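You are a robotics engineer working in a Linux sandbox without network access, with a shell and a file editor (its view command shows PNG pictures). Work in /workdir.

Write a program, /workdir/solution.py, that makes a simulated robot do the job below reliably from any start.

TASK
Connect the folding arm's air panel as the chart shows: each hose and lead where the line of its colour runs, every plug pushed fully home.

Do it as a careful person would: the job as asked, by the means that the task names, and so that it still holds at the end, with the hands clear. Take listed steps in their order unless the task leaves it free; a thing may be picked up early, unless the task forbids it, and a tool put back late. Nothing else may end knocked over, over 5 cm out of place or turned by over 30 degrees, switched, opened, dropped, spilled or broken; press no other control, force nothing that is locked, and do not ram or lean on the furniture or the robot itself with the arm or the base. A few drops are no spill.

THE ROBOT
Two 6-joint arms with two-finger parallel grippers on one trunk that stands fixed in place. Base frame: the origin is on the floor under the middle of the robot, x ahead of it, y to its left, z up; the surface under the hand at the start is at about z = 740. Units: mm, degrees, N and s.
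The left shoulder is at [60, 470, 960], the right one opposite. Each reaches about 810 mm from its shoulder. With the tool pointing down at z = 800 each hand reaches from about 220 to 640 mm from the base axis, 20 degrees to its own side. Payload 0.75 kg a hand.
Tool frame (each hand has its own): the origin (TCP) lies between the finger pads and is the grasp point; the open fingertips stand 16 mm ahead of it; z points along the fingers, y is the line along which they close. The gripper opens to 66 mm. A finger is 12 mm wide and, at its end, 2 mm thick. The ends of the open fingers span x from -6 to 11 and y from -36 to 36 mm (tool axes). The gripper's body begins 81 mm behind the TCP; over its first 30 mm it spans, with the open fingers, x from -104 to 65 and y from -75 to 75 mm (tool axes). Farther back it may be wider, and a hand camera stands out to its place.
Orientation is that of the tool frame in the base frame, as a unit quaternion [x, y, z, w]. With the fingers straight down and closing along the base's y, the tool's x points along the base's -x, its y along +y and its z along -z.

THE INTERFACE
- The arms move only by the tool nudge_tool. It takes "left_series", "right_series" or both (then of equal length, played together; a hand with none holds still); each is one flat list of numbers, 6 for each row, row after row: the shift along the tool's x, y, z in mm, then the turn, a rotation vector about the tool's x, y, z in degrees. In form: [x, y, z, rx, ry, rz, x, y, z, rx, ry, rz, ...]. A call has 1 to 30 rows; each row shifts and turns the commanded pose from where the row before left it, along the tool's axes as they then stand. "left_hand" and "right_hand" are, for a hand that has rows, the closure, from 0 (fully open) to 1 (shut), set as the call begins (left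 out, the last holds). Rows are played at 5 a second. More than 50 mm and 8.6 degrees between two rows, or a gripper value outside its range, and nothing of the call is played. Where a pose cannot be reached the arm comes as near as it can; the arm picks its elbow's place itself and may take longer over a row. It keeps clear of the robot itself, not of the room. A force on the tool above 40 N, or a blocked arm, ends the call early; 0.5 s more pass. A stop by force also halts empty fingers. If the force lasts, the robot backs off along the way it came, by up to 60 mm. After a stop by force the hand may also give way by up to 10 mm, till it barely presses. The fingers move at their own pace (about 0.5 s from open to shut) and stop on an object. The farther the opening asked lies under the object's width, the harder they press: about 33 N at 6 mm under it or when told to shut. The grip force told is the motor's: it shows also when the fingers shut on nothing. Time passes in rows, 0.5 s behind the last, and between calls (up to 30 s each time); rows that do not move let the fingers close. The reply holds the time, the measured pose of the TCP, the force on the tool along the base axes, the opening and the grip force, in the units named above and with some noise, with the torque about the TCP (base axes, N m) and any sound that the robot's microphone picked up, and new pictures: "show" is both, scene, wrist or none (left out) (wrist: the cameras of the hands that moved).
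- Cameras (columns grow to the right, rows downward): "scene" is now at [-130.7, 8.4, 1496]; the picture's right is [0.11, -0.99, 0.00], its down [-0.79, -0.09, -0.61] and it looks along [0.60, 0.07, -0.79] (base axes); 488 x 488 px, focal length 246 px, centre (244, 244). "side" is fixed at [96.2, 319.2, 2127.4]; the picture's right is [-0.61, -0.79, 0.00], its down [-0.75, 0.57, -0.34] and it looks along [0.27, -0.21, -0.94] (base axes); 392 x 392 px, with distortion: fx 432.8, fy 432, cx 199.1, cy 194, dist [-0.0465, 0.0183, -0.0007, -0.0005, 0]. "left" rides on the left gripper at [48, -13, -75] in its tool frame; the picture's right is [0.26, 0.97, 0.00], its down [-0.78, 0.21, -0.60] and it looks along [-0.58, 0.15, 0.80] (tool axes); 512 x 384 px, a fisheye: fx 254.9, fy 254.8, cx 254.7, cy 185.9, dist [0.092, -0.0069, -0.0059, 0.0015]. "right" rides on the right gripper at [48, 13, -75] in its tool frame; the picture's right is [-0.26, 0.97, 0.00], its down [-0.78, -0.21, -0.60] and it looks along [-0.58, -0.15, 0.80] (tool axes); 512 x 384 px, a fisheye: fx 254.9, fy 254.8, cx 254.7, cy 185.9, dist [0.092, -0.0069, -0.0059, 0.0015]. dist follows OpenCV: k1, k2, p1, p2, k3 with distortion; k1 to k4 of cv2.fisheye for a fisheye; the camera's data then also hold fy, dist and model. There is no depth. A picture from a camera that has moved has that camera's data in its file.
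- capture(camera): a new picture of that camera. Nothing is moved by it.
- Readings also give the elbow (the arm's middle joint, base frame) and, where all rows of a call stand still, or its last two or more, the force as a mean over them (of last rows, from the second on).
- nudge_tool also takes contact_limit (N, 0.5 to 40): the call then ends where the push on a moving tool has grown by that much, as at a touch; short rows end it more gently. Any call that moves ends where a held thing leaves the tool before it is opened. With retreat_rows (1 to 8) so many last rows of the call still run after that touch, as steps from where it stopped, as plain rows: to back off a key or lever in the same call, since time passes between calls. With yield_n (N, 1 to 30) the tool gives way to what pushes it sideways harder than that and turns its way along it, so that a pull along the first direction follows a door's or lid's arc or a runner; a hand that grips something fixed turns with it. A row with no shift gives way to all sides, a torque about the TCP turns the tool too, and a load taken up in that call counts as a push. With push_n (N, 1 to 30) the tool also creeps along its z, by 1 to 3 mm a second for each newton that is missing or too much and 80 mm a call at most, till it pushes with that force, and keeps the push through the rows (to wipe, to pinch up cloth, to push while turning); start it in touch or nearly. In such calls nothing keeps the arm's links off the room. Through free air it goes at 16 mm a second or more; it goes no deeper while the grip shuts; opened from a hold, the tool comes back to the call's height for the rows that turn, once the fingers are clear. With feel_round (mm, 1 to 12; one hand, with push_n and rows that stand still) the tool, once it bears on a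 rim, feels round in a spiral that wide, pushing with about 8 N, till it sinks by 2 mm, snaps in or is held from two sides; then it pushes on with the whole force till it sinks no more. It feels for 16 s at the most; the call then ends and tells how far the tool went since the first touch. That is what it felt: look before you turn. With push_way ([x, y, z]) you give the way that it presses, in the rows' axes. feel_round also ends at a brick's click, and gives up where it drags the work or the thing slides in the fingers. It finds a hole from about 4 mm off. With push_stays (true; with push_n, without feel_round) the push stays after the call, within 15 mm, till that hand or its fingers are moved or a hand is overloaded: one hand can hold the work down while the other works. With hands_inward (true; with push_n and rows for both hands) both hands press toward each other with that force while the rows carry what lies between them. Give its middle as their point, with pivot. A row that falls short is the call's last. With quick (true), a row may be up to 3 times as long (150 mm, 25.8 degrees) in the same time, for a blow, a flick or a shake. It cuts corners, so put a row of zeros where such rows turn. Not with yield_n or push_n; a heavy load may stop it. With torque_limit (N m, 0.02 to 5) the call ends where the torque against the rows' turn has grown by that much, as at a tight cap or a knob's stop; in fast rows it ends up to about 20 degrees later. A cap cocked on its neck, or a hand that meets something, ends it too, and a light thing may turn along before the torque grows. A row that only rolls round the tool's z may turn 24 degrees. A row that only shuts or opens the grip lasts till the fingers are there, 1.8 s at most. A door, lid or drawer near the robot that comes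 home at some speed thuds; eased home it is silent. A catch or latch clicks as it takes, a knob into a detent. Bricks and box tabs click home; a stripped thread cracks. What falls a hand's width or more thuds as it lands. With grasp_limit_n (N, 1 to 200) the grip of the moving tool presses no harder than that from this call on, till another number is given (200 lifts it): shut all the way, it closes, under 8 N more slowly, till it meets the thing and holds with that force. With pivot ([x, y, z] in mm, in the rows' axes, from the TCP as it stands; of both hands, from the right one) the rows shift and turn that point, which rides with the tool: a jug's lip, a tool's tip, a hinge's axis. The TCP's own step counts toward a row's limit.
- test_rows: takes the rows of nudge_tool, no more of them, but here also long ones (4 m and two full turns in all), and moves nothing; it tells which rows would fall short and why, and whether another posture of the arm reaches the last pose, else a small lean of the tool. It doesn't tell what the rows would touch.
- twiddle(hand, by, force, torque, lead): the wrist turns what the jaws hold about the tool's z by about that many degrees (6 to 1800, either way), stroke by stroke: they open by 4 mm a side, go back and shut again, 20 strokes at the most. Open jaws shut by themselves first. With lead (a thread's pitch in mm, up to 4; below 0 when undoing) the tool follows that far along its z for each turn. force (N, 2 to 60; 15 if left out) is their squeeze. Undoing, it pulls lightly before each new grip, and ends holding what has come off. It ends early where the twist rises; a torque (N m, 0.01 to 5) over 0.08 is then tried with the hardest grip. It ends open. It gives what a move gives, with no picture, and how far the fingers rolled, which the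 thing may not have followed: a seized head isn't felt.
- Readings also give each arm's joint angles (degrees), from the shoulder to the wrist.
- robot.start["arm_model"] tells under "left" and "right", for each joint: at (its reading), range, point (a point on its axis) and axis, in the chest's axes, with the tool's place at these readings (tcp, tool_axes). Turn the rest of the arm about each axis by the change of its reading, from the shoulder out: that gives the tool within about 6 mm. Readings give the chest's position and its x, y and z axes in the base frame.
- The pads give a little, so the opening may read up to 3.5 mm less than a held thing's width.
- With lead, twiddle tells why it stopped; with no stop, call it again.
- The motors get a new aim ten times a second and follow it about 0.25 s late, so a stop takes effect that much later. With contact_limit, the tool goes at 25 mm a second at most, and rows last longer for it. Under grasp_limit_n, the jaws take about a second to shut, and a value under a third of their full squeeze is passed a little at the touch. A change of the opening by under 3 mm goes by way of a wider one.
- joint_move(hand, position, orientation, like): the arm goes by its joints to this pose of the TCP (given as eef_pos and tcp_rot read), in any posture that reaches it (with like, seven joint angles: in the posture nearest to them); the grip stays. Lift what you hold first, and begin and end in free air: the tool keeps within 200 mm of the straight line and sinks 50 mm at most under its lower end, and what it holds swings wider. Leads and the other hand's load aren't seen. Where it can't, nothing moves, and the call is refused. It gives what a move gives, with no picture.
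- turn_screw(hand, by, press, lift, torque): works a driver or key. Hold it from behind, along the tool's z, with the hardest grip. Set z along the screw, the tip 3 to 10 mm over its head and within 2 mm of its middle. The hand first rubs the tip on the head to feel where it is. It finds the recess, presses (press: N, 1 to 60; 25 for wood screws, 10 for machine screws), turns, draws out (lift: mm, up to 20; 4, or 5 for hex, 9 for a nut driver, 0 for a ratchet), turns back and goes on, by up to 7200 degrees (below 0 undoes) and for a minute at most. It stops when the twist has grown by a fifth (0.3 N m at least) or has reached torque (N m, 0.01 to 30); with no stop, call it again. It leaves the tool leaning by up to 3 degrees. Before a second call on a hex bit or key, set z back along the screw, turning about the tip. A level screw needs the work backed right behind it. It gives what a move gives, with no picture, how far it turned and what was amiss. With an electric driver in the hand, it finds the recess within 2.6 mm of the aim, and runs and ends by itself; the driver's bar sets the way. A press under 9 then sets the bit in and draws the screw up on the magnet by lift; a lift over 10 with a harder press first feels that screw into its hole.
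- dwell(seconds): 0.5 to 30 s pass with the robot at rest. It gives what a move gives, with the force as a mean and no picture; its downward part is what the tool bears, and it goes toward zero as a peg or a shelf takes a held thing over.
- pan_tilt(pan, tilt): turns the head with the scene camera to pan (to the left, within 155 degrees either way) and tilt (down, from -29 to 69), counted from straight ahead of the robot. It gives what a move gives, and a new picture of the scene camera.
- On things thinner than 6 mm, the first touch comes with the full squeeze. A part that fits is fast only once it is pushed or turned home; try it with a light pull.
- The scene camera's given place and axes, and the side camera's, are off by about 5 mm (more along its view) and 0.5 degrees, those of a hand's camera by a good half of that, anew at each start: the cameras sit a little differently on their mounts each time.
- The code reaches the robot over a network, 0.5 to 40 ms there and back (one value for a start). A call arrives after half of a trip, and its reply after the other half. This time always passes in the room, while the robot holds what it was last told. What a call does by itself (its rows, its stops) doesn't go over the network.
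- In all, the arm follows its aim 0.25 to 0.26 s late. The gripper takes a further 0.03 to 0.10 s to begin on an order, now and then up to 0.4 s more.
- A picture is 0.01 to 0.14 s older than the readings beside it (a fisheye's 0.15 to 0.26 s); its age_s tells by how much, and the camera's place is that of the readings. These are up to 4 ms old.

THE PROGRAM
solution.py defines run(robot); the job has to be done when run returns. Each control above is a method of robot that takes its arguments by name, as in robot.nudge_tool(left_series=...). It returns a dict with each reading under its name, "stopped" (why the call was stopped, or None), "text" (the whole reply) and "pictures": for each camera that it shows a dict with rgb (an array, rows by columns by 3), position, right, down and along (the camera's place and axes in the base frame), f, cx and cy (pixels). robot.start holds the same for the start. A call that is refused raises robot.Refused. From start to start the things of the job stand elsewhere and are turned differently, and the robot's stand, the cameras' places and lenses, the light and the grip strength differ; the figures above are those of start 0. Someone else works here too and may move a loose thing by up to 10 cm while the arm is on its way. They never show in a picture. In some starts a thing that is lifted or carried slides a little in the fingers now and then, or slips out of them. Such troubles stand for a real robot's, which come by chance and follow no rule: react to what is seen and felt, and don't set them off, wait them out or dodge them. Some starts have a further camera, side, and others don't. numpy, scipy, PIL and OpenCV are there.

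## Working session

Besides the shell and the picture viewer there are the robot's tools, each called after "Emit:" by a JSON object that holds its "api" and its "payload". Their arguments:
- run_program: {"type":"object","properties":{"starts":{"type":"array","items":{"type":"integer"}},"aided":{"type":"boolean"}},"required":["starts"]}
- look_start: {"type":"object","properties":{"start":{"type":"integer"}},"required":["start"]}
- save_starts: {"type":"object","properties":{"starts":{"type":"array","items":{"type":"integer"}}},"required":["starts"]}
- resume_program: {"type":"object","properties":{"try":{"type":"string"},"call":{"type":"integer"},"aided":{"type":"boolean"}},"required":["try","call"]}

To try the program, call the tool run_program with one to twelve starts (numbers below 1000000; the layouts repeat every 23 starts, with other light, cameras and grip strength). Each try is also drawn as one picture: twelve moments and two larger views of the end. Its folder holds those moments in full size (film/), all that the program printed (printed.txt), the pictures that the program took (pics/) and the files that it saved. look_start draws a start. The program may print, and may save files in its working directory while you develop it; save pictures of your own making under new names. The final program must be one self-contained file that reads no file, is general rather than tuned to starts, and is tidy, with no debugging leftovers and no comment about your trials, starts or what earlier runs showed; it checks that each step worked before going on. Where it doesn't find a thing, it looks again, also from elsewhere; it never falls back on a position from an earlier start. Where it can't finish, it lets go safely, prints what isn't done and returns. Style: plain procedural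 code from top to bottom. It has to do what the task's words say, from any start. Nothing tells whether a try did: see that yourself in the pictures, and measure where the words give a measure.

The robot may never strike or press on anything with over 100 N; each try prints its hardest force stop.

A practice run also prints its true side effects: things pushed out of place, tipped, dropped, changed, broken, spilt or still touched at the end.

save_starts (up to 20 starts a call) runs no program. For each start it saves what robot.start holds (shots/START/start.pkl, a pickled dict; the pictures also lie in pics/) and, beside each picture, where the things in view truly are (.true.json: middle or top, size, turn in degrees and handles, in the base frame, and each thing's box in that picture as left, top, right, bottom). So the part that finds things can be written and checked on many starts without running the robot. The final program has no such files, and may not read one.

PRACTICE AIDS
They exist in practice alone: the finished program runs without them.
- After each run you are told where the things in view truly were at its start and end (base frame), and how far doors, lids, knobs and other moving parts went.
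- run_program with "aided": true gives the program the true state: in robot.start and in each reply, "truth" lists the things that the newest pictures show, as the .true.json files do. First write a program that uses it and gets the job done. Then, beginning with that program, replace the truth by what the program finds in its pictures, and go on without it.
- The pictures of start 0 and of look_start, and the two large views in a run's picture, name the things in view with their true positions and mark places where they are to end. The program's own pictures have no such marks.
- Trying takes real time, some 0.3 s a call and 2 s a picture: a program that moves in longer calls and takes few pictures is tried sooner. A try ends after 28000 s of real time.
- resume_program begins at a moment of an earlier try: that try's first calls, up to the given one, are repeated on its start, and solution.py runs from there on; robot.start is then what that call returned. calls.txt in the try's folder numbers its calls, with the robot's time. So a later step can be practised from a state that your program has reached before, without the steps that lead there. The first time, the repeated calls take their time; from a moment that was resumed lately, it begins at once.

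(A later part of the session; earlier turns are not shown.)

```bash
cd /workdir; cat src/80_handle.py src/90_job.py; cat dev/rec.py dev/b.sh; ls v | head -50; ps aux | grep fitrod
```

```text
# ---------------------------------------------------------------- handling

ABOVE_PLUGS, HANGING = 870.0, 1000.0
# For the sockets that are plugged first, the heading toward free table.
OPEN_SIDE = {"SW": 82.0, "B": 155.0, "DOWN": 105.0, "ARM": -110.0, "OUT": 125.0}
# Where a socket's hole is felt for, from where it is seen: along the hand's heading and across it.
SEEKING = [(0, 0), (2.5, 0), (-2.5, 0), (0, 2.5), (0, -2.5), (5, 0), (-5, 0)]


def holds(job, side, colour):
    return -3.5 < opening(job, side) - 2 * KIND[colour]["radius"] < 1.5


def between_fingers(job, side, plug):
    held = seen_from(*tool(job, side), plug)
    axis = unit(held["axis"] * [1, 0, 1])
    return dict(held, face=middle_of(held) * [1, 0, 1] + BARREL / 2 * axis, axis=axis)


def refit_held(job, side, view, held):
    """The pose of a plug in the fingers, as the picture shows it."""
    (place, axes), colour = tool(job, side), held["colour"]
    view = dict(view, position=(view["position"] - place) @ axes, axes=axes.T @ view["axes"])
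    rough = refit_plug(view, held, turn("y", grip_angle(held)), np.array([3, 2, 8]), np.array([3, 3, 1]))
    middle, fits = middle_of(rough), []
    for start in turn("y", np.arange(-18, 19, 6)) @ rough["axis"]:
        fits.append(fit_plug(view, colour, middle + BARREL / 2 * start, start,
                             lambda face, axis: np.r_[(axis - start) / 0.08, (face - BARREL / 2 * axis - middle) / 3]))
    best = max(fits, key=lambda fit: fit["share"] - 0.006 * abs(grip_angle(fit) - grip_angle(held)))
    axis = unit(best["axis"] * [1, 0, 1])
    say("  held", inhand(best), "s%.2f" % best["share"], "o%.1f" % opening(job, side), talpha(job, side, colour))
    if best["share"] < 0.35:
        return dict(held, share=best["share"])
    return dict(best, axis=axis, face=best["face"] + KIND[colour]["pin"] * (best["axis"] - axis))


def let_go(job, side, width, back=25):
    """Open the fingers, draw them back along their length and go up."""
    grip(job, side, width)
    place, axes = tool(job, side)
    slide(job, side, place - back * axes[:, 2] + 10 * UP, axes, step=12)
    lift(job, side, 55)


def take(job, side, held):
    """Shut the fingers on a plug that lies between them and lift it. Gives its pose in the hand, or None."""
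    colour = held["colour"]
    if not grip(job, side, 0, grasp_limit_n=200) and holds(job, side, colour):
        lift(job, side, 50)
        if holds(job, side, colour):
            return refit_held(job, side, look(job, side), held)
    say("  missed", opening(job, side), tplugs(job["robot"], colour))
    let_go(job, side, 2 * (KIND[colour]["radius"] + GAP))
    return None


def hover(job, side, plug, style):
    """Bring the open hand over a plug. Gives the plug as it is seen from there, or None."""
    use_arm(job, side)
    place, axes = grip_pose(plug, style)
    job[side]["width"] = 56
    if travel(job, side, inverse(side, place + HOVER * way_up(axes), axes), ABOVE_CABLES - 60):
        return None
    possible = loose_places(job, plug["colour"])
    near = find_plugs(look(job, side), plug["colour"],
                      lambda points, eye: possible(points, eye) & (length(points - middle_of(plug)) < 28))
    say(" near", shown(near), tplugs(job["robot"], plug["colour"]))
    return near[0] if near else None


def pick(job, side, plug, style):
    """From above a plug, grip it and lift it. Gives its pose in the hand, or None."""
    job[side]["width"] = grip_width(plug["colour"], style)
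    place, axes = grip_pose(plug, style)
    settle(job, side, place + 22 * way_up(axes), axes, 2.5)
    plug = refit_plug(look(job, side), plug, own_axes(plug["axis"]), np.array([6, 6, 4]), np.array([1, 6, 12]))
    say(" over", shown([plug]))
    if plug["share"] < 0.3:
        lift(job, side, HOVER)
        return None
    place, axes = grip_pose(plug, style)
    slide(job, side, place + 6 * way_up(axes), axes, learn=True)
    slide(job, side, place, axes, step=4, push=4 * lies_low(plug))
    say(" down", (tool(job, side)[0] - place) @ own_axes(plug["axis"]), force(job, side))
    return take(job, side, between_fingers(job, side, plug))


def set_down(job, side, held, there):
    """Bring a held plug down on the table. Tells whether it is still held."""
    axes = grip_pose(there, lying_grip(held))[1]
    place = middle_of(there) - axes @ middle_of(held)
    stop = travel(job, side, inverse(side, place + 50 * UP, axes), ABOVE_PLUGS - 20)
    if not stop and holds(job, side, held["colour"]):
        slide(job, side, place + 8 * UP, axes, learn=True)
        slide(job, side, place, axes, step=4, push=3)
    say(" set down", tool(job, side)[0] - place, force(job, side), tplugs(job["robot"], held["colour"]))
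    return not stop and holds(job, side, held["colour"])


def flat_in_fingers(job, side, held):
    """The pose of a held plug that has sunk flat on the table."""
    plug = carried_by(*tool(job, side), held)
    return dict(plug, face=plug["face"] * LEVEL + middle_of(plug)[2] * UP, axis=unit(plug["axis"] * LEVEL))


def lean_over(job, side, held, socket):
    """Let a plug on the table turn in the loosened fingers while they lean over, and lift it again. If that isn't
    enough for the socket, it is gripped anew. Gives its pose in the hand, or None."""
    grip(job, side, 0, grasp_limit_n=2)
    plug = flat_in_fingers(job, side, held)
    leans = np.linspace(lying_grip(held)[2], LEANED[2], 7)[1:]
    follow(job, side, [inverse(side, *grip_pose(plug, (0, 0, lean))) for lean in leans], push=3)
    held = refit_held(job, side, look(job, side), between_fingers(job, side, plug))
    if holds(job, side, held["colour"]) and best_heading(job, side, held, socket)[0] > AWKWARD:
        plug = flat_in_fingers(job, side, held)
        job[side]["width"] = 2 * KIND[held["colour"]]["radius"] + 3
        slide(job, side, *grip_pose(plug, LEANED), push=3)
        say(" caged", force(job, side))
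        held = between_fingers(job, side, plug)
    return take(job, side, held)


def socket_as_seen(job, view, socket, otherwise):
    """Where a socket lies for the arm that took a picture, whatever error that arm has left."""
    free = [name for name in SOCKETS if name not in job["home"]]
    better, rings = locate(view, job["panel"], free, (3, 3, 1.5, 0.7, 0.7, 0.7))
    place = view["position"] + view["axes"] @ better["axes"].T @ (socket_place(job["panel"], socket) - better["position"])
    say("  socket", place - socket_place(job["panel"], socket), len(rings), socket in rings)
    return place if socket in rings or len(rings) >= 3 else otherwise


def push_home(job, side, held, target, heading):
    """Lower an upright plug on to a place and push harder and harder while it sinks in. Tells whether it snapped."""
    pin = KIND[held["colour"]]["pin"]
    place, axes = upright_pose(held, target + pin * UP, heading)
    for height in (10, 6, 3):
        slide(job, side, place + height * UP, axes, learn=True)
    say("  dab", (tool(job, side)[0] - place) @ turn("z", heading))
    job["heard"] = ""
    stop = slide(job, side, place - 2 * UP, axes, step=3)
    for push in (9, 13, 16, 19, 22, 25, 28, 31, 33):
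        stop = stop or bear_down(job, side, push)
        sunk = place[2] - tool(job, side)[0][2]
        say("   push", push, (tool(job, side)[0] - place) @ turn("z", heading), force(job, side), job["heard"][-12:])
        if stop or "snap" in job["heard"] or (push > 14 and sunk < 0.35 * pin):
            break
    bear_down(job, side, 0)
    return "snap" in job["heard"]


def trail(job, side, held, socket):
    """Lift a first plug till its cable hangs free, and lay the other end down on the socket's open side."""
    place = (socket_place(job["panel"], socket) + 230 * direction(OPEN_SIDE[socket])) * LEVEL
    headings = np.arange(-180.0, 180.0, 6.0)
    high, low = (inverse(side, *upright_pose(held, place + z * UP, headings)) for z in (HANGING, ABOVE_PLUGS + 10))
    best = np.argmin(strain(high).clip(0, 99) + strain(low).clip(0, 99) + (headings / 30)**2)
    say(" trail", place, headings[best], strain(high[best]), strain(low[best]))
    stop = travel(job, side, high[best], HANGING)
    job["reading"] = job["robot"].dwell(seconds=1.5)
    return stop or slide(job, side, *forward(side, low[best]), step=22)


def plug_in(job, side, held, socket):
    """Carry a held plug to a socket and push it home. Gives whether it is home and its last pose in the hand."""
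    colour, target = held["colour"], socket_place(job["panel"], socket)
    pin = KIND[colour]["pin"]
    cost, heading = best_heading(job, side, held, socket)
    say(" plug in", socket, side, "cost %.1f" % cost, heading)
    if not np.isfinite(cost):
        return False, held
    stop = None if anchors(job, colour) else trail(job, side, held, socket)
    stop = stop or travel(job, side, inverse(side, *upright_pose(held, target + (pin + 42) * UP, heading)), ABOVE_PLUGS)
    for tries, off in enumerate([None] + SEEKING):
        if stop or not holds(job, side, colour):
            break
        view = look(job, side)
        held, target = refit_held(job, side, view, held), socket_as_seen(job, view, socket, target)
        if (tries > 1 and held["share"] < 0.35) or not np.isfinite(best_heading(job, side, held, socket)[0]):
            break
        if off and push_home(job, side, held, target + turn("z", heading)[:, :2] @ off, heading):
            let_go(job, side, 2 * KIND[colour]["radius"] + 12, 120)
            return True, held
        if off:
            lift(job, side, max(target[2] + pin + 6 - carried_by(*tool(job, side), held)["face"][2], 0))
        slide(job, side, *upright_pose(held, target + (pin + 15) * UP, heading), learn=True)
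    lift(job, side, 50)
    return False, held


# ---------------------------------------------------------------- the job

def new_job(robot):
    job = {"robot": robot, "reading": robot.start, "home": [], "hints": {}, "failures": [], "heard": "",
           "chart": [(200, 500, -150, 450, 1010, 0.45)],
           "cables": {colour: np.zeros(TABLE.shape[:2]) for colour in WIRING if colour != "black"}}
    for side in SIGN:
        job[side] = {"aim": read_joints(robot.start, side), "sure": False, "width": 66, "learnt": np.zeros((2, 6)),
                     "offset": np.zeros(6), "mount": np.zeros(6), "table": np.array([190.0, 175.0, 150.0])}
    return job


def survey_table(job):
    """Note where the chart stands and where the cables and their plugs lie."""
    places = ((210, 0), (110, -170), (-90, -130), (-130, 140), (-70, 400), (110, 440), (210, 290))
    views = [look_down(job, on_panel(job["panel"], back, left, TABLE_Z)) for back, left in places]
    say("cal", job["panel"], *[job[side][k] for side in SIGN for k in ("offset", "mount")])
    measure_chart(job, [view for view in (views[0], views[-1]) if view])
    for colour in WIRING:
        plugs = [plug for view in views if view for plug in find_plugs(view, colour, loose_places(job, colour))]
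        if plugs:
            job["hints"][colour] = np.median([middle_of(plug) for plug in plugs], axis=0)
        say("table", shown(plugs))


def next_move(job, colour):
    """The plan for the loose plug of a colour that is best taken next, or None. Of two, the farther one goes first:
    stood upright, it has the other on the side away from the panel."""
    free = [name for name in WIRING[colour] if name not in job["home"]]
    plans = []
    for looks, plugs in enumerate(search(job, colour, job["hints"].get(colour, socket_place(job["panel"], free[0])))):
        known = [plan["plug"] for plan in plans]
        plans += [plan_for(job, plug, free[0]) for plug in plugs[:2]
                  if all(length(middle_of(plug) - middle_of(other)) > 25 for other in known)]
        able = [plan for plan in plans if plan["cost"] < 60]
        if able and (len(plans) >= len(free) or looks >= 2):
            farthest = max(middle_of(plan["plug"])[0] for plan in able)
            return min(able, key=lambda plan: plan["cost"] + 14 * (len(free) > 1 and middle_of(plan["plug"])[0] < farthest))
    return None


def fetch(job, plan):
    """Pick up a plug, planning anew if it looks different from near by. Gives the plan and the held plug or None."""
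    for _ in range(2):
        say("PLAN", shown([plan["plug"]]), plan["socket"], "%.1f" % plan["cost"], plan["side"], plan["style"], plan["way"], plan["via"] and shown([plan["via"]]), "t", job["reading"]["t"])
        plug = hover(job, plan["side"], plan["plug"], plan["style"])
        if plug is None:
            break
        able = np.isfinite(grip_cost(job, plan["side"], some(plug, None), plan["style"])[0])
        if able and plug["axis"] @ plan["plug"]["axis"] > 0.9:
            return plan, pick(job, plan["side"], plug, plan["style"])
        anew = plan_for(job, plug, plan["socket"])
        if not np.isfinite(anew["cost"]):
            break
        plan = anew
    return plan, None


def make_move(job, plan):
    """Take a plug and bring it on as planned, or lay it down again."""
    plan, held = fetch(job, plan)
    side, plug, socket = plan["side"], plan["plug"], plan["socket"]
    colour, via = plug["colour"], plan["via"]
    job["hints"][colour] = middle_of(plug)
    if held and plan["way"] != "leave" and (via or best_heading(job, side, held, socket)[0] > plan["cost"] + AWKWARD):
        via = via or resting_place(job, side, held, plug)
        job["hints"][colour] = middle_of(via)
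        held = set_down(job, side, held, via) and lean_over(job, side, held, socket)
    if held and plan["way"] != "leave":
        home, held = plug_in(job, side, held, socket)
        if home:
            job["home"].append(socket)
            anchor = socket_place(job["panel"], socket)
            job["hints"][colour] = anchor + 170 * direction(OPEN_SIDE.get(socket, 180.0))
            return
    job["failures"].append((middle_of(plug), side, plan["style"]))
    if held and holds(job, side, colour):
        via = via or resting_place(job, side, held, plug)
        job["hints"][colour] = middle_of(via)
        set_down(job, side, held, via)
        let_go(job, side, 40)


def connect(job, colour):
    """Plug in both ends of one cable."""
    for _ in range(6):
        plan = None if set(WIRING[colour]) <= set(job["home"]) else next_move(job, colour)
        if plan is None:
            return
        make_move(job, plan)


def connect_all(job):
    for colour in WIRING:
        connect(job, colour)
    for side in SIGN:
        park(job, side)


def run(robot):
    job = new_job(robot)
    if find_panel(job):
        survey_table(job)
        connect_all(job)
    print("home:", job["home"])


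import pickle, time, copy, glob, traceback
np.set_printoptions(precision=1, suppress=True, linewidth=200)
LOG=[]; STATES={}; JOB=[None]; SAID=None
def snap():
    if JOB[0] is not None:
        j={k:v for k,v in JOB[0].items() if k not in ('robot','reading','sightings','cables')}
        STATES[len(LOG)-1]=dict(copy.deepcopy(j),cables={k:np.packbits(v>0) for k,v in JOB[0]['cables'].items()})
class Rec:
    def __init__(s, robot):
        s.r=robot; s.start=robot.start; s.Refused=robot.Refused; s.truth=robot.start.get('truth')
        LOG.append(('start',{},robot.start))
    def __getattr__(s,name):
        def f(**kw):
            snap()
            out=getattr(s.r,name)(**kw)
            o=dict(out)
            if o.get('pictures'): o['pictures']={c:dict(p,rgb=None,png=cv2.imencode('.png',p['rgb'])[1]) for c,p in o['pictures'].items()}
            LOG.append((name,kw,o))
            if out.get('truth'): s.truth=out['truth']
            extra=[k for k in out if k not in KNOWN and 'mean force' not in k and 'joints allow' not in k]
            if out['stopped'] or extra: note('   [%d]'%(len(LOG)-1),str(out['stopped']).split('hand):')[-1][:70],{k[-22:]:out[k] for k in extra})
            return out
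        return f
KNOWN=['stops so far','stopped','text','t','chest position','chest axes','head pan, tilt','truth','pictures','taken','arm_model']+[s+k for s in ('left_','right_') for k in ('eef_pos','tcp_rot','contact_force','torque','opening','grasp_force','joint angles','elbow')]
def save():
    snap(); pickle.dump(LOG,open('log.pkl','wb')); pickle.dump(STATES,open('states.pkl','wb'))
def unpack(s):
    s=dict(s); s['cables']={k:np.unpackbits(v)[:TABLE[...,0].size].reshape(TABLE.shape[:2]).astype(float) for k,v in s['cables'].items()}; s['sightings']=[]; return s
def restore(job,run,call):
    S=pickle.load(open('/workdir/runs/%s/states.pkl'%run,'rb')); off=int(open('/workdir/runs/%s/calls.txt'%run).read().split('\n')[-2].split()[0])-max(S)
    job.update(unpack(S[call-off]))
    for side in SIGN: job[side].update(aim=S[call-off-1][side]['aim'],width=S[call-off-1][side]['width'])
def note(*a): print(*a,file=SAID,flush=True)
def say(*a): note(len(LOG)-1,*a)
def say_if(c,*a):
    if c: say(*a)
def tplugs(rb,col): return ' '.join('T%d,%d,%d/%d'%(*t['centre'],t['tilt']) for t in rb.truth or [] if t['name'].startswith(col) and 'plug' in t['name'])
def shown(plugs): return ' '.join('%s%.1f,%.1f,%.1f h%.0f r%.0f s%.2f'%(p['colour'][:3],*(p['face']-12*p['axis']),bearing(p['axis']),rise_of(p['axis']),p.get('share',0)) for p in plugs)
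def force(job,side):
    r=job['reading']; return 'F%s'%np.array(r.get(side+'_mean force',r[side+'_contact_force'])).round()
_run,_new_job=run,new_job
def new_job(robot):
    JOB[0]=_new_job(robot); return JOB[0]
RESUME=None
def run(robot):
    global SAID
    SAID=open('said.txt','w'); rb=Rec(robot); t0=time.time()
    try:
        if RESUME: job=new_job(rb); restore(job,*RESUME[:2]); RESUME[2](job)
        else: _run(rb)
    finally:
        save(); print('real',round(time.time()-t0),'sim',JOB[0]['reading']['t'],JOB[0]['reading'].get('stops so far'))
def inhand(h):
    p=unit(h['axis']*[1,0,1]); return 'along %.1f perp %.1f y %.1f a %.1f'%(h['face']@p,h['face']@np.cross([0,1,0],p),h['face'][1],np.degrees(np.arctan2(p[0],p[2])))
def talpha(job,side,col):
    pl,ax=tool(job,side); T=[t for t in job['robot'].truth or [] if t['name'].startswith(col) and 'plug' in t['name'] and length(np.array(t['centre'])-pl)<35]
    if not T: return ''
    t=T[0]; al=np.arange(10,150,0.5); tl=np.degrees(np.arccos(-(np.stack([np.sin(np.radians(al)),0*al,np.cos(np.radians(al))],-1)@ax.T)[:,2]))
    return 'T%d,%d,%d/%d'%(*t['centre'],t['tilt'])+(' Ta%.0f'%al[np.abs(tl-t['tilt']).argmin()] if t['tilt']>30 else '')
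#!/bin/bash
# build: b.sh [extra python appended]   |  b.sh final
cd /workdir
if [ "$1" = final ]; then cat src/*.py | grep -vE '^\s*say(_if)?\(' > solution.py; else cat src/*.py dev/rec.py > solution.py; echo -e "$1" >> solution.py; fi
python3 -m py_compile solution.py && wc -l solution.py
a.png
b.png
b606.png
b618.png
epi.pkl
fit2.txt
fit3.txt
held.pkl
lays.pkl
lays2.pkl
leadpar.pkl
loose.pkl
m0.png
m1.png
obs.pkl
push.pkl
rodpar.pkl
s.png
s2.png
s_old.png
agent     7437  0.0  0.0   4320  2656 ?        S    06:40   0:00 grep fitrod
```

```bash
cd /workdir; ls runs | tail -12; ls runs/018_start1 | head -20; cat dev/s.sh dev/q.sh; cat dev/mv.py dev/top.py; cat dev/ed.py
```

```text
017_start21
017_start3
017_start5
017_start9
018_start1
018_start12
018_start15
018_start17
018_start20
018_start4
018_start5
018_start8
calls.txt
film
film.png
log.pkl
pics
printed.txt
said.txt
solution.py
states.pkl
#!/bin/bash
# s.sh run_start [from to]: plans and troubles only
d=$(ls -d /workdir/runs/$1|head -1); f=$d/said.txt; [ -f $f ] || f=$d/printed.txt
awk -v a=${2:-0} -v b=${3:-99999} '{n=$1; gsub(/[\[\]]/,"",n); if(n+0>0) cur=n+0; if(cur>=a&&cur<=b) print}' $f | awk '/ search /{ if ($0 ~ / s[01]\./) {print; next} else {n++; last=$0; next}} {if(n) {print "   ("n" empty) " last; n=0}; print}' | grep -E "PLAN|missed|empty|limit|blocked|caged|snap$|travel|reach|left the|HAUL|slip|CHECK" | sed -e "s/ (the readings.*//; s/; the commanded.*//; s/  */ /g; s/ None t/ t/; s/ push \([0-9]*\) .*snap/ SNAP \1/" | cut -c1-${4:-135}
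#!/bin/bash
# q.sh run from to : compact log (empty searches collapsed)
d=$(ls -d /workdir/runs/$1|head -1); f=$d/said.txt; [ -f $f ] || f=$d/printed.txt
awk -v a=${2:-0} -v b=${3:-99999} '{n=$1; gsub(/[\[\]]/,"",n); if(n+0>0) cur=n+0; if(cur>=a&&cur<=b) print}' $f | grep -vE 'search [a-z]+ \[[^]]*\]  ?(T.*)?$' | sed -e "s/' since the first touch'/went/; s/, 'd in row.*//; s/it sank and bears again.*commanded pos/SANK/; s/  */ /g" | cut -c1-${4:-150}
"mv.py 'run:call,call run:call' cols scale"
from view import *
ims=[]; sc=float(sys.argv[3]) if len(sys.argv)>3 else 1
for a in sys.argv[1].split(' '):
    n,cs=a.split(':'); P={i:p for i,c,p in pics(load(n.replace('s','_start')))}
    for i in map(int,cs.split(',')):
        i=min(P,key=lambda k:abs(k-i)); ims.append(tag(cv2.resize(P[i]['rgb'],None,fx=sc,fy=sc,interpolation=cv2.INTER_CUBIC if sc>1 else cv2.INTER_AREA),f'{n}:{i}'))
sheet(ims,'/workdir/v/s.png',int(sys.argv[2]) if len(sys.argv)>2 else 3)
"top.py run:call,... cx cy half : plan view of pictures"
from tools import *
def topv(L,S,i,c,half,z=745):
    job=jobat(L,S,i); v=calv(L,i,job)
    g=level_grid(np.array([c[0],c[1],z]),half,half/200)[::-1,::-1]
    return read(v['image'],project(v,g)).clip(0,255).astype(np.uint8)
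def ld(name):
    return load(name),pickle.load(open(f'/workdir/runs/{name}/states.pkl','rb'))
if __name__=='__main__':
    ims=[]
    for a in sys.argv[1].split(' '):
        n,cs=a.split(':'); L,S=ld(n.replace('s','_start'))
        for i in cs.split(','):
            i=int(i); ims.append(tag(topv(L,S,i,(float(sys.argv[2]),float(sys.argv[3])),float(sys.argv[4])),f'{n}:{i}'))
    sheet(ims,'/workdir/v/s.png',int(sys.argv[5]) if len(sys.argv)>5 else 4)
import glob
def rep(old,new,count=1):
    hits=[f for f in sorted(glob.glob('/workdir/src/*.py')) if old in open(f).read()]
    assert len(hits)>=1,('not found',old[:60])
    n=sum(open(f).read().count(old) for f in hits)
    assert count==0 or n==count,(n,old[:60])
    for f in hits: s=open(f).read(); open(f,'w').write(s.replace(old,new))
def fn(name,new):
    "replace a whole top-level function"
    import re
    for f in sorted(glob.glob('/workdir/src/*.py')):
        s=open(f).read(); m=re.search(r'^def %s\(.*?(?=\n\n\n|\n*\Z)'%name,s,re.S|re.M)
        if m:
            s=s[:m.start()]+new.strip('\n')+s[m.end():] if new else s[:m.start()]+s[m.end():].lstrip('\n')
            open(f,'w').write(s); return
    raise Exception(name)
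```

```bash
cd /workdir/dev; cat rod.py strat.py fitrod3.py
```

```text
"my own cable model"
import mujoco
from top import *
import re
def u_shape(a,ha,b,hb,total=350,n=24,r=28):
    "points from tail of plug a to tail of plug b (mm)"
    d=unit(direction(ha)+direction(hb)); m=(a+b)/2; w=unit(np.cross(UP,d)); w*=np.sign((b-a)@w); leg=(total-np.pi*r)/2
    c=m-leg*d; t=np.radians(np.linspace(0,180,40))[:,None]
    P=np.vstack([a,a-15*direction(ha),c-r*w*np.cos(t)-r*d*np.sin(t),b-15*direction(hb),b]); P[2:-2,2]=743
    s=np.r_[0,np.cumsum(length(np.diff(P,axis=0)))]; return np.array([np.interp(np.linspace(0,s[-1],n+1),s,P[:,k]) for k in range(3)]).T
def f3(v): return ' '.join('%.5f'%x for x in v)
def plug_geoms(face,axis,kind,mass,mu,tagn,o):
    p=lambda k:f3((face+k*axis-o)/1000)
    return (f'<geom type="cylinder" fromto="{p(0)} {p(-28)}" size="{kind["radius"]/1000}" mass="{mass}" friction="{mu} 0.002 0.0001" rgba="1 0 0 1"/>'
            f'<geom type="capsule" fromto="{p(0)} {p(kind["pin"]-2.5)}" size="0.0028" mass="0.0001" friction="{mu}"/><geom type="capsule" fromto="{p(-28)} {p(-34)}" size="0.004" mass="0.0001" friction="{mu}"/>'
            f'<site name="face{tagn}" pos="{p(0)}"/><site name="back{tagn}" pos="{p(-28)}"/>')
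def cable_xml(p1,p2,par,tagn=''):
    kind=KIND[p1['colour']]; n=par.get('n',22); t1,t2=(p['face']-38*p['axis'] for p in (p1,p2))
    P=u_shape(t1,bearing(p1['axis']),t2,bearing(p2['axis']),par.get('total',350),n); seg=0.35/n
    k=par['EI']/seg; x=f'<body name="a{tagn}" pos="{f3(p1["face"]/1000)}"><freejoint/>'+plug_geoms(p1['face'],p1['axis'],kind,0.2,par['mu'],'a'+tagn,p1['face']).replace('<geom ','<geom contype="0" conaffinity="0" '); o=p1['face']
    for i in range(n):
        t=unit(P[i+1]-P[i]); w=unit(np.cross(UP,t)); u=np.cross(t,w)
        rel=0
        if i: t0=unit(P[i]-P[i-1]); rel=np.degrees(np.arcsin(np.cross(t0,t)[2]))
        J=''.join(f'<joint type="hinge" axis="{f3(a)}" stiffness="{kk}" damping="{k*par["tau"]}" armature="2e-6" springref="{sr}" frictionloss="{par.get("fl",0)}"/>' for a,kk,sr in ((u,k,-rel*(1-par['share'])),(w,k,0),(t,k*par['GJ'],0)))
        x+=f'<body name="s{tagn}{i}" pos="{f3((P[i]-o)/1000)}">{J}<geom type="capsule" fromto="0 0 0 {f3((P[i+1]-P[i])/1000)}" size="0.0026" mass="{par["rho"]*seg}" friction="{par["mu"]}" rgba="1 .5 0 1"/>'; o=P[i]
    x+=plug_geoms(p2['face'],p2['axis'],kind,par['m'],par['mu'],'b'+tagn,o)+'</body>'*(n+1)
    return x
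MIDDLE=[(40,75,130,290,775,0)]
def world_xml(panel,foot=230):
    x='<geom type="plane" pos="0 0 0.74" size="2 2 1" friction="0.01"/>'; q=Rotation.from_matrix(turn('z',panel[2])).as_quat()[[3,0,1,2]]
    for a,b,c,d,top,_ in [PLATE,(-25,18,-22,185,784,0),(-20,20,215,300,784,0),(95,150,-28,95,784,0),(100,145,150,305,784,0)]:
        x+=f'<geom type="box" pos="{f3(on_panel(panel,(a+b)/2,(c+d)/2,(740+top)/2)/1000)}" quat="{f3(q)}" size="{f3(np.array([b-a,d-c,top-740])/2000)}" friction="0.01"/>'
    R=turn('z',panel[2])@turn('y',24); q=Rotation.from_matrix(R).as_quat()[[3,0,1,2]]
    return x+f'<geom type="box" pos="{f3((on_panel(panel,float(foot),150.,740)+R@[5,0,140])/1000)}" quat="{f3(q)}" size="0.005 0.2 0.14" friction="0.01"/>'
def hand_xml(width=15):
    finger=FINGER+[0,width/2+3,0,0]; balls=np.vstack([finger[2:],finger[2:]*[1,-1,1,1],BODY[:8]])
    return '<body name="hand" mocap="true" pos="0 0 2">'+''.join(f'<geom type="sphere" pos="{f3(b[:3]/1000)}" size="{b[3]*0.8/1000}" friction="0.3" contype="2" conaffinity="1"/>' for b in balls)+'</body>'
class Sim:
    def __init__(s,p1,p2,panel,par,foot=230):
        s.p1=p1; s.par=par; s.panel=panel
        s.m=mujoco.MjModel.from_xml_string(f'<mujoco><option timestep="0.003" integrator="implicitfast" cone="elliptic"/><default><geom solref="0.008 1"/></default><worldbody>{world_xml(panel,foot)}{cable_xml(p1,p2,par)}{hand_xml()}<body name="m" mocap="true" pos="{f3(p1["face"]/1000)}"/></worldbody><equality><weld body1="m" body2="a" solref="0.008 1" solimp="0.99 0.999 0.001" torquescale="1"/></equality></mujoco>')
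        s.d=mujoco.MjData(s.m); s.pose=(p1['face'].copy(),np.eye(3)); s.rel=None
    def grab(s,place,axes): s.rel=((s.pose[0]-place)@axes,axes.T@s.pose[1]); s.tool=(place,axes)
    def step(s,t): mujoco.mj_step(s.m,s.d,max(1,int(t/0.003)))
    def move(s,place,axes,t=0.2,held=True):
        p0,r0=s.tool; sw=spin_of(r0.T@axes); n=max(1,int(t/0.018)); sh=np.linspace(0,1,n+1)[1:,None]
        Ps=p0+sh*(place-p0); Rs=r0@spin(sh*sw); Q=Rotation.from_matrix(Rs).as_quat()[:,[3,0,1,2]]; Q2=Rotation.from_matrix(Rs@s.rel[1]).as_quat()[:,[3,0,1,2]]
        for p,r,q,q2 in zip(Ps,Rs,Q,Q2):
            s.d.mocap_pos[0]=p/1000; s.d.mocap_quat[0]=q
            if held: s.d.mocap_pos[1]=(p+r@s.rel[0])/1000; s.d.mocap_quat[1]=q2
            s.step(0.018)
        s.tool=(place,axes)
        if held: s.pose=(place+axes@s.rel[0],axes@s.rel[1])
    def free(s): s.d.mocap_pos[0]=[0,0,2]; s.step(1.0)
    def other(s):
        f,b=(s.d.site(k+'b').xpos*1000 for k in ('face','back')); return {'colour':s.p1['colour'],'face':f,'axis':unit(f-b)}
    def line(s): return np.array([s.d.body(f's{i}').xpos*1000 for i in range(s.par.get('n',22))]+[s.other()['face']-38*s.other()['axis']])
def episodes(names):
    out=[]
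    for name in names:
        L,S=ld(name); done=set(); seen=set(); f=f'/workdir/runs/{name}/said.txt'
        for line in open(f if os.path.exists(f) else f'/workdir/runs/{name}/printed.txt'):
            m=re.match(r'(\d+) PLAN (\w\w\w)([-\d.]+),([-\d.]+),[-\d.]+ h([-\d]+) .* ([A-Z]+) [\d.]+ (\w+) \((.*)\) (\w+)',line)
            if m: plan=m
            if ' missed' in line: seen.add([c for c in WIRING if c.startswith(plan[2])][0])
            m=re.match(r'(\d+)\s+down',line)
            if m: down=int(m[1])
            m=re.match(r'(\d+)\s+plug in (\w+) (\w+) cost \S+ (\S+)',line)
            if m and m[2] in ('SW','B','DOWN','ARM','OUT') and m[2] not in done:
                done.add(m[2]); col=[c for c in WIRING if m[2] in WIRING[c]][0]; i=int(m[1]); side=m[3]
                if plan[9]!='straight' or col in seen: continue
                about=float(plan[8].split(',')[0])
                sp=socket_place(S[i]['panel'],m[2]); ax=direction(float(plan[5])); rad=KIND[col]['radius']; c1=np.array([float(plan[3]),float(plan[4]),740+rad])
                def tp(j,w='plug'): return [t for t in L[j][2].get('truth') or [] if t['name'].startswith(col) and ('plug' in t['name'])==(w=='plug')]
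                before=[t for j in range(int(plan[1]),0,-1) for t in tp(j) if 25<length(np.array(t['centre'])-c1)<70][:1]
                sn=next((j for j in range(i,len(L)) if m[2] in S.get(j,{}).get('home',[])),None)
                after=[(t,tp(j,'c')) for j in range(sn or len(L),len(L)) for t in tp(j) if length(np.array(t['centre'])-sp)>25][:1]
                if not before or not after or abs(abs(float(plan[5]))-90)>45: continue
                a2=ax
                path=[]; end=next(j for j in range(i,len(L)) if 'snap' in str(L[j][2].get('heard')))
                if end-i>30: continue
                for j in range(down+1,end+1):
                    rows=L[j][1].get(side+'_series')
                    if L[j][0]=='dwell': path.append(2.5)
                    if rows is None: continue
                    job=jobat(L,S,j-1); p,r=tool(job,side); pe,re_=tool(jobat(L,S,j),side); seg=[]
                    for row in np.reshape(rows,(-1,6)): p=p+r@row[:3]; r=r@spin(row[3:]); seg.append((p,r))
                    e,w=pe-p,spin_of(re_@r.T); path+=[(p+e*(k+1)/len(seg),spin(w*(k+1)/len(seg))@r) for k,(p,r) in enumerate(seg)]+[0.5]*(len(seg)>4)
                out.append(dict(name=name[1:3]+'s'+name[9:]+col[:3],side=side,socket=m[2],panel=S[i]['panel'],chart=S[i]['chart'],p1=dict(colour=col,face=c1+12*ax,axis=ax),p2=dict(colour=col,face=np.array(before[0]['centre'])*LEVEL+(740+rad)*UP+12*a2,axis=a2),
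                    about=about,grip=tool(jobat(L,S,down),side),path=path,end=np.array(after[0][0]['centre']),tilt=after[0][0]['tilt'],yaw=after[0][0]['yaw'],top=after[0][1][0]['top_z'] if after[0][1] else np.nan,cab=after[0][1][0]['centre'] if after[0][1] else None))
    return out
def replay(e,par):
    s=Sim(e['p1'],e['p2'],e['panel'],par,min(c[0] for c in e['chart'])); R=turn('z',-e['about']); c=middle_of(e['p1']); s.grab(c+R@(e['grip'][0]-c),R@e['grip'][1]); s.move(*e['grip'],0.3); last=e['grip']
    for x in e['path']:
        if np.isscalar(x): s.step(x); continue
        p,r=x
        if length(p-last[0])>3 or length(spin_of(r.T@last[1]))>2: s.move(p,r,0.2); last=p,r
    s.free(); return s
BASE=dict(EI=3e-4,GJ=1,m=0.012,rho=0.025,mu=0.6,share=1,tau=0.05)
if __name__=='__main__':
    E=episodes([f'017_start{n}' for n in (0,3,5,9,16,21)]+[f'018_start{n}' for n in (1,4,5,8,12,15,17,20)]); pickle.dump(E,open('/workdir/v/epi.pkl','wb'))
    for e in []:
        t=time.time(); s=replay(e,BASE); print(e['name'],e['end'],e['top'],'sim',middle_of(s.other()).round(),s.line()[:,2].max().round(),'%.1fs'%(time.time()-t))
from rod import *
from multiprocessing import Pool
D=pickle.load(open('/workdir/v/lays2.pkl','rb'))
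say=say_if=lambda *a:None
import tools; tools.say=tools.say_if=say
PAR={'hose':dict(BASE,EI=2.4e-4,GJ=1.2,rho=0.033,mu=0.42),'lead':dict(BASE,EI=2.8e-4,GJ=0.9,rho=0.03,mu=0.35,total=343)}
def params(col,rng):
    p=dict(PAR['hose' if KIND[col] is HOSE else 'lead'])
    for k,s in (('EI',.2),('GJ',.2),('rho',.15),('mu',.25)): p[k]*=np.exp(s*rng.normal())
    return p
def mkjob(k,home,foot):
    job={'panel':D[k]['panel'],'home':list(home),'failures':[],'chart':[(foot,500,-140,460,1010,0.45)],'cables':{'x':np.zeros(TABLE.shape[:2])}}
    for s in SIGN: job[s]={'width':14}
    return job
def second_cost(job,plug,sock):
    m=middle_of(plug)
    if m[2]>762 or abs(rise_of(plug['axis']))>40: return 50,None
    tk={(s,st):grip_cost(job,s,some(plug,None),st)[0] for s in SIGN for st in GRIPS}
    en={(s,l):plugging_cost(job,s,plug['colour'],l,sock) for s in SIGN for l in LEANS}
    c=[(v+en[s,st[2]],s,st) for (s,st),v in tk.items() if st[0]==0]+[(v+8+en[s,29],s,st) for (s,st),v in tk.items() if st[0]==0]+[(v+25,s,st) for (s,st),v in tk.items()]
    b=min(c); return min(b[0],50),b[1:]
class Arm:
    def __init__(s,job,side,sim,q): s.job,s.side,s.sim,s.q=job,side,sim,q; s.log=[]; s.bad=0
    def follow(s,path,held=True):
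        for q in path:
            p,r=forward(s.side,q); s.sim.move(p,r,0.2,held); s.q=q
            if held is not None: s.log.append(s.sim.line()) if len(s.log)<0 else 0
    def slide(s,place,axes,step=22,held=True):
        p0,r0=forward(s.side,s.q); sw=spin_of(r0.T@axes); n=int(max(length(place-p0)/step,length(sw)/6))+1; sh=np.linspace(0,1,n+1)[1:,None]
        path=inverse(s.side,p0+sh*(place-p0),r0@spin(sh*sw)); s.bad+=not np.isfinite(strain(path)).all(); s.follow(path,held)
    def travel(s,goal,h,held=True):
        tools.joints=lambda job,side:s.q
        s.bad+=not np.isfinite(strain(goal)); s.follow(way_to(s.job,s.side,goal,h),held)
    def wait(s,t): s.sim.step(t)
ORDER=list(WIRING)
def first(k,col,which,carry,seed=0,sock=None,home=None):
    rng=np.random.default_rng(seed*1000+k); foot=rng.uniform(210,290)
    home=[n for c in ORDER[:ORDER.index(col)] for n in WIRING[c]] if home is None else home
    job=mkjob(k,home,foot); sock=sock or WIRING[col][0]; p1,p2=D[k]['plugs'][col][::1 if which==0 else -1]
    while seed>=10:
        c0=p1['face']; R=turn('z',rng.uniform(-25,25)); sh=rng.uniform(0,100)*direction(rng.uniform(0,360))
        a,b=(dict(p,face=c0+R@(p['face']-c0)+sh,axis=R@p['axis']) for p in (p1,p2))
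        if distance_to(job['panel'],[PLATE]+job['chart'],np.array([p['face']+x*p['axis'] for p in (a,b) for x in (14,-100,-190)])).min()>10 and min(a['face'][0],b['face'][0])>240: p1,p2=a,b; break
    c,side,style=min((grip_cost(job,s,some(p1,None),st)[0]+plugging_cost(job,s,col,st[2],sock),s,st) for s in (['right'] if col in('green','black') else ['left']) for st in GRIPS if st[:2]==(0,0) or (st[0]==0 and st[2] in (37,29)))
    if not np.isfinite(c): return dict(k=k,cost=np.nan,c1=c)
    sim=Sim(p1,p2,job['panel'],params(col,rng),foot); pl,ax=grip_pose(p1,style); sim.grab(pl,ax); held=seen_from(pl,ax,p1)
    arm=Arm(job,side,sim,inverse(side,pl,ax)); arm.slide(pl+50*UP,ax); arm.wait(0.5)
    tgt=socket_place(job['panel'],sock); psi=carry(arm,job,side,held,sock,tgt)
    arm.slide(*upright_pose(held,tgt,psi),step=10); sim.free(); o=sim.other(); job['home'].append(sock)
    s2=[n for n in WIRING[col] if n!=sock][0]; c2,how=second_cost(job,o,s2); d=middle_of(o)-tgt
    return dict(k=k,cost=c2,c1=c,how=how,b=bearing(d),d=length(d*LEVEL),h=bearing(o['axis']),z=middle_of(o)[2],bad=arm.bad,psi=psi,line=sim.line(),o=o)
def plain(dpsi=0):
    def carry(arm,job,side,held,sock,tgt):
        psi=best_heading(job,side,held,sock)[1]+dpsi; arm.travel(inverse(side,*upright_pose(held,tgt+55*UP,psi)),870); return psi
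    return carry
def staged(beta,dist,high,low=None,dpsi=0,psi0=None,wait=0.5):
    def carry(arm,job,side,held,sock,tgt):
        psi=best_heading(job,side,held,sock)[1]+dpsi; st=(tgt+dist*direction(float(beta)))*LEVEL
        hs=np.arange(-180.,180,6); q=inverse(side,*upright_pose(held,st+high*UP,hs)); q2=inverse(side,*upright_pose(held,st+(low or high)*UP,hs))
        cost=strain(q)+strain(q2)+(((hs-(psi if psi0 is None else psi0)+180)%360-180)/30)**2; j=cost.argmin()
        arm.travel(q[j],high); arm.wait(wait)
        if low: arm.slide(*upright_pose(held,st+low*UP,hs[j]))
        arm.slide(*upright_pose(held,tgt+55*UP,psi)); return psi
    return carry
def _job(a): return first(a[0],a[1],a[2],eval(a[3]),*a[4:])
POOL=[]
def trial(col,which,carry,seeds=1,ks=range(23),show=False,*more):
    if not POOL: POOL.append(Pool(2))
    R=POOL[0].map(_job,[(k,col,which,carry,s,*more) for k in ks for s in (range(seeds) if seeds>0 else range(10,10-seeds))]); ok=[r for r in R if np.isfinite(r['cost'])]; c=np.array([r['cost'] for r in ok])
    A=lambda n:np.array([r[n] for r in ok]); cm=lambda a:np.degrees(np.angle(np.exp(1j*np.radians(a)).mean())); sd=lambda a:np.degrees(np.sqrt(-2*np.log(abs(np.exp(1j*np.radians(a)).mean()))))
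    print('%s %d %-34s n%d bad%d  <7:%2d <20:%2d <40:%2d lost:%2d | b%.0f±%.0f d%.0f±%.0f h%.0f±%.0f c1 %.1f'%(col[:3],which,carry,len(ok),(A('bad')>0).sum(),(c<7).sum(),((c>=7)&(c<20)).sum(),((c>=20)&(c<40)).sum(),(c>=40).sum(),cm(A('b')),sd(A('b')),A('d').mean(),A('d').std(),cm(A('h')),sd(A('h')),np.median(A('c1'))),flush=True)
    if show:
        for r in ok: print('  ',r['k'],'%.0f'%r['cost'],r['how'],'b%.0f d%.0f h%.0f z%.0f psi%.0f'%(r['b'],r['d'],r['h'],r['z'],r['psi']))
    return R
def others(k,col):
    "points of the cables that still lie on the table"
    P=[]
    for c in ORDER[ORDER.index(col)+1:]:
        a,b=D[k]['plugs'][c]; P+=list(u_shape(a['face']-38*a['axis'],bearing(a['axis']),b['face']-38*b['axis'],bearing(b['axis']),n=40))+[p['face']-x*p['axis'] for p in(a,b) for x in(-10,0,14,28)]
    return np.array(P+[[0,0,0]])
def badness(r,col):
    if not np.isfinite(r['cost']): return np.nan
    c=r['cost']; near=length(others(r['k'],col)-middle_of(r['o'])).min()
    return (0 if c<7 else 0.7+(c-7)/13*0.6 if c<20 else 3 if c<40 else 8)+4*(r['bad']>0)+0.8*(near<25)+0.7*(r['z']>752)
def quiet(col,which,carry,ks,seed=0,*more):
    if not POOL: POOL.append(Pool(2))
    return np.nanmean([badness(r,col) for r in POOL[0].map(_job,[(k,col,which,carry,seed,*more) for k in ks])])
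def explore(col,which,gen,secs,ks=(0,2,5,9,12,16,17,21),top=6):
    rng=np.random.default_rng(which); t0=time.time(); res=[]
    while time.time()-t0<secs:
        c=gen(rng); b=quiet(col,which,c,ks[::4])
        if not b>3.5: res.append((quiet(col,which,c,ks,1)*0.8+0.2*np.nan_to_num(b,nan=2),c))
    res.sort(); print(len(res),'tried')
    for b,c in res[:top]:
        R=trial(col,which,c); print('      badness %.2f (%.2f)'%(np.nanmean([badness(r,col) for r in R]),b))
def picture(Rs,sock,names,half=300):
    ims=[]
    for R,name in zip(Rs,names):
        im=np.full((400,400,3),235,np.uint8); sc=200/half
        px=lambda p,o:(200-sc*(p-o)[...,1::-1]).astype(np.int32)
        pan=np.array([460.,-88,0]); o=socket_place(pan,sock)
        for a,b,c,d,*_ in [PLATE]+BLOCKS: cv2.rectangle(im,tuple(px(on_panel(pan,float(a),float(c)),o).tolist()),tuple(px(on_panel(pan,float(b),float(d)),o).tolist()),(150,150,150),1)
        for r in R:
            if not np.isfinite(r['cost']): continue
            o=socket_place(D[r['k']]['panel'],sock); c=r['cost']; colr=(0,160,0) if c<7 else (0,0,255) if c<20 else (230,140,0) if c<40 else (255,0,0)
            cv2.polylines(im,[px(r['line'],o)],False,colr,1,cv2.LINE_AA); f,a=r['o']['face'],r['o']['axis']
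            cv2.line(im,tuple(px(f,o).tolist()),tuple(px(f-30*a,o).tolist()),colr,4)
        ims.append(tag(im,name))
    sheet(ims,'/workdir/v/s.png',4)

def front(beta,dist,low=880,psi=0,high=1000,psi0=None):
    def carry(arm,job,side,held,sock,tgt):
        hs=np.arange(-180.,180,4); cost=trouble(job,side,*upright_pose(held,tgt,hs),2*KIND[held['colour']]['radius']+10)+((hs-psi)/15)**2; p=hs[cost.argmin()]
        return staged(beta,dist,high,low,p-best_heading(job,side,held,sock)[1],psi0)(arm,job,side,held,sock,tgt)
    return carry
from rod import *
from multiprocessing import Pool
E=pickle.load(open('/workdir/v/epi.pkl','rb'))
def one(a):
    e,par=a; s=replay(e,par); o=s.other(); l=s.line(); return np.r_[o['face']-12*o['axis'],l[:,2].max()+2.6,l.mean(0)]
def score(Es,par,pool):
    R=np.array(pool.map(one,[(e,par) for e in Es],1)); d=length((R[:,:3]-[e['end'] for e in Es])); t=np.abs(R[:,3]-[e['top'] for e in Es]); c=length(R[:,4:]-[e['cab'] for e in Es])
    f=lambda x,s:np.mean(np.log1p(np.nan_to_num(x,nan=500)/s))
    return f(d,15)+f(t,5)/2+f(c,10),R
if __name__=='__main__':
  rng=np.random.default_rng(0); pool=Pool(2)
  keys=['EI','GJ','m','mu','share']
  for kind,names in (('hose','17s3blu 17s9blu 17s3gre 17s0gre 17s5red 18s1blu 18s12blu 18s1gre 18s8gre 18s1red 18s8red 18s12red'),('lead','17s0bla 17s9bla 17s21bla 17s3yel 17s9yel 17s16yel 18s4bla 18s8bla 18s17bla 18s4yel 18s8yel 18s17yel')):
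    Es=[e for e in E if e['name'] in names.split()]; res=[]; t0=time.time()
    while time.time()-t0<540:
        if len(res)<35: par=dict(BASE,rho=0.03,EI=np.exp(rng.uniform(np.log(3e-5),np.log(4e-4))),GJ=np.exp(rng.uniform(-1.5,1)),m=np.exp(rng.uniform(np.log(0.003),np.log(0.025))),mu=rng.uniform(0.25,1),share=rng.choice([1,1,rng.uniform(0,1)]))
        else:
            par=dict(sorted(res,key=lambda r:r[0])[rng.integers(4)][1]); sd=rng.choice([.15,.3])
            for k in keys[:4]: par[k]*=np.exp(sd*rng.normal())
            par['share']=float(np.clip(par['share']+sd*.5*rng.normal(),0,1))
        res.append((score(Es,par,pool)[0],par))
    res.sort(key=lambda r:r[0]); pickle.dump(res,open(f'/workdir/v/{kind}par.pkl','wb')); print(kind,len(res))
    for c,p in res[:6]: print('%.2f'%c,{k:float('%.3g'%p[k]) for k in keys})
    for e,r in zip(Es,score(Es,res[0][1],pool)[1]): print(e['name'],(r[:2]-e['end'][:2]).round(),(r[3]-e['top']).round(),(r[4:]-e['cab']).round(),flush=True)
```

View /workdir/start0/pics/000_scene.png

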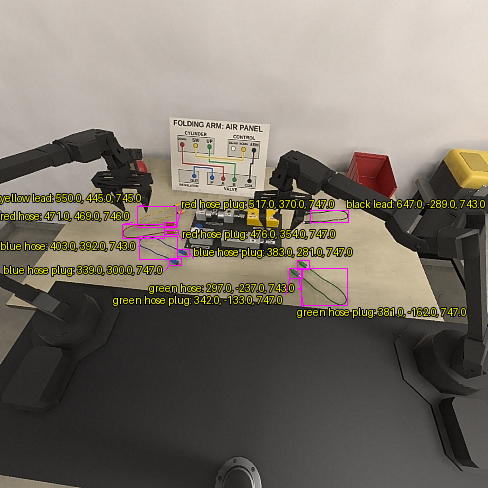

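```bash
cd /workdir; for n in 1 4 5 8 12 15 17 20; do f=runs/018_start$n/said.txt; grep -B3 -A2 "limit" $f | cut -c1-150 | sed "s/^/$n: /" | head -14; done | head -80
```

```text
4: 291  near blu344.8,198.9,746.8 h-54 r1 s0.82 T308,175,747/90 T347,204,747/90
4: 294  over blu344.7,199.9,747.0 h-54 r1 s0.76
4: 296  down [1.  1.2 0.8] F[-2.  4. 12.]
4:    [297]  the force on the tool passed its limit at 46 N (the readings are from {'d in row 1 (left hand)': 'the force on the tool passed its limit at 
4: 297   missed 19.0 T308,175,748/90 T337,200,747/90
4: 303 search blue [345. 205. 740.] blu337.1,200.9,746.8 h-70 r-0 s0.72 blu307.5,176.8,746.8 h-53 r0 s0.71 T308,175,748/90 T337,200,747/90
5: 78  near yel650.4,346.7,746.0 h94 r1 s0.88 T644,340,747/90 T580,143,798/2
5: 80  over yel649.9,346.0,745.7 h93 r-1 s0.78
5: 82  down [-1.4  0.2  3. ] F[-3. -1. 12.]
5:    [83]  the force on the tool passed its limit at 40 N (the readings are from {'d in row 1 (left hand)': 'the force on the tool passed its limit at 4
5: 83   missed 14.2 T652,354,746/90 T580,143,798/1
5: 89 search yellow [649. 345. 740.] yel650.8,362.1,745.6 h91 r-2 s0.60 T647,355,747/90 T580,143,798/1
5: --
5: 293  near gre315.1,-58.1,747.3 h-146 r0 s0.76 T309,-56,748/90 T458,-24,796/0
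5: 295  over gre314.9,-58.1,747.4 h-147 r-3 s0.78
5: 297  down [-0.5  0.7  2.5] F[ 2.  1. 10.]
5:    [298]  the force on the tool passed its limit at 40 N (the readings are from {'d in row 1 (left hand)': 'the force on the tool passed its limit at 
5: 298   missed 28.6 T308,-62,747/90 T458,-24,796/0
5: 306 search green [318. -53. 740.] gre313.9,-63.8,747.0 h-141 r1 s0.70 T308,-62,747/90 T458,-24,796/0
5: --
15: 250  near gre308.8,-290.1,745.5 h95 r-4 s0.67 T323,-32,748/90 T315,-290,749/81
15: 252  over gre309.0,-290.4,746.7 h96 r-8 s0.79
15: 254  down [ 0.5 -1.1  0.2] F[-4. -2.  9.]
15:    [255]  the force on the tool passed its limit at 40 N (the readings are from {' in row 1 (right hand)': 'the force on the tool passed its limit at 
15: 255   missed 13.4 T323,-32,748/90 T313,-291,749/81
15: 261 search green [ 311. -297.  740.] gre309.4,-296.2,747.8 h98 r-3 s0.75 T323,-32,748/90 T313,-291,749/81
20: 233   held along 11.0 perp -9.2 y 0.7 a 81.2 s0.44 o13.8 T583,252,839/21
20: 233   socket [-0.  0.  0.] 0 False
20: 237  set down [-2.8  1.4 -0.6] F[-12.   2.  14.] T551,455,747/90 T579,250,797/2
20:    [238]  the force on the tool passed its limit at 40 N (the readings are from {'d in row 1 (left hand)': 'the force on the tool passed its limit at 
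20: 243 search red [550. 460. 740.] red538.9,467.3,747.5 h96 r1 s0.83 red579.3,260.2,793.2 h120 r3 s0.59 T547,457,748/90 T579,250,797/2
20: 243 PLAN red579.3,260.2,793.2 h120 r3 s0.59 DOWN 17.6 left (-38, -12, 22) straight None t 363.4
20: --
20: 687  near blu309.9,269.3,747.5 h-171 r2 s0.86 T312,263,748/90 T457,200,797/2
20: 689  over blu310.2,269.0,747.7 h-171 r1 s0.85
20: 691  down [-0.5 -0.7  0.1] F[ 4.  1. 11.]
20:    [692]  the force on the tool passed its limit at 40 N (the readings are from {'d in row 1 (left hand)': 'the force on the tool passed its limit at 
20: 692   missed 24.7 T312,262,747/90 T457,200,797/2
20: 698 search blue [313. 271. 740.] blu310.6,268.5,746.6 h-159 r-0 s0.55 T312,261,747/90 T457,200,797/2
```

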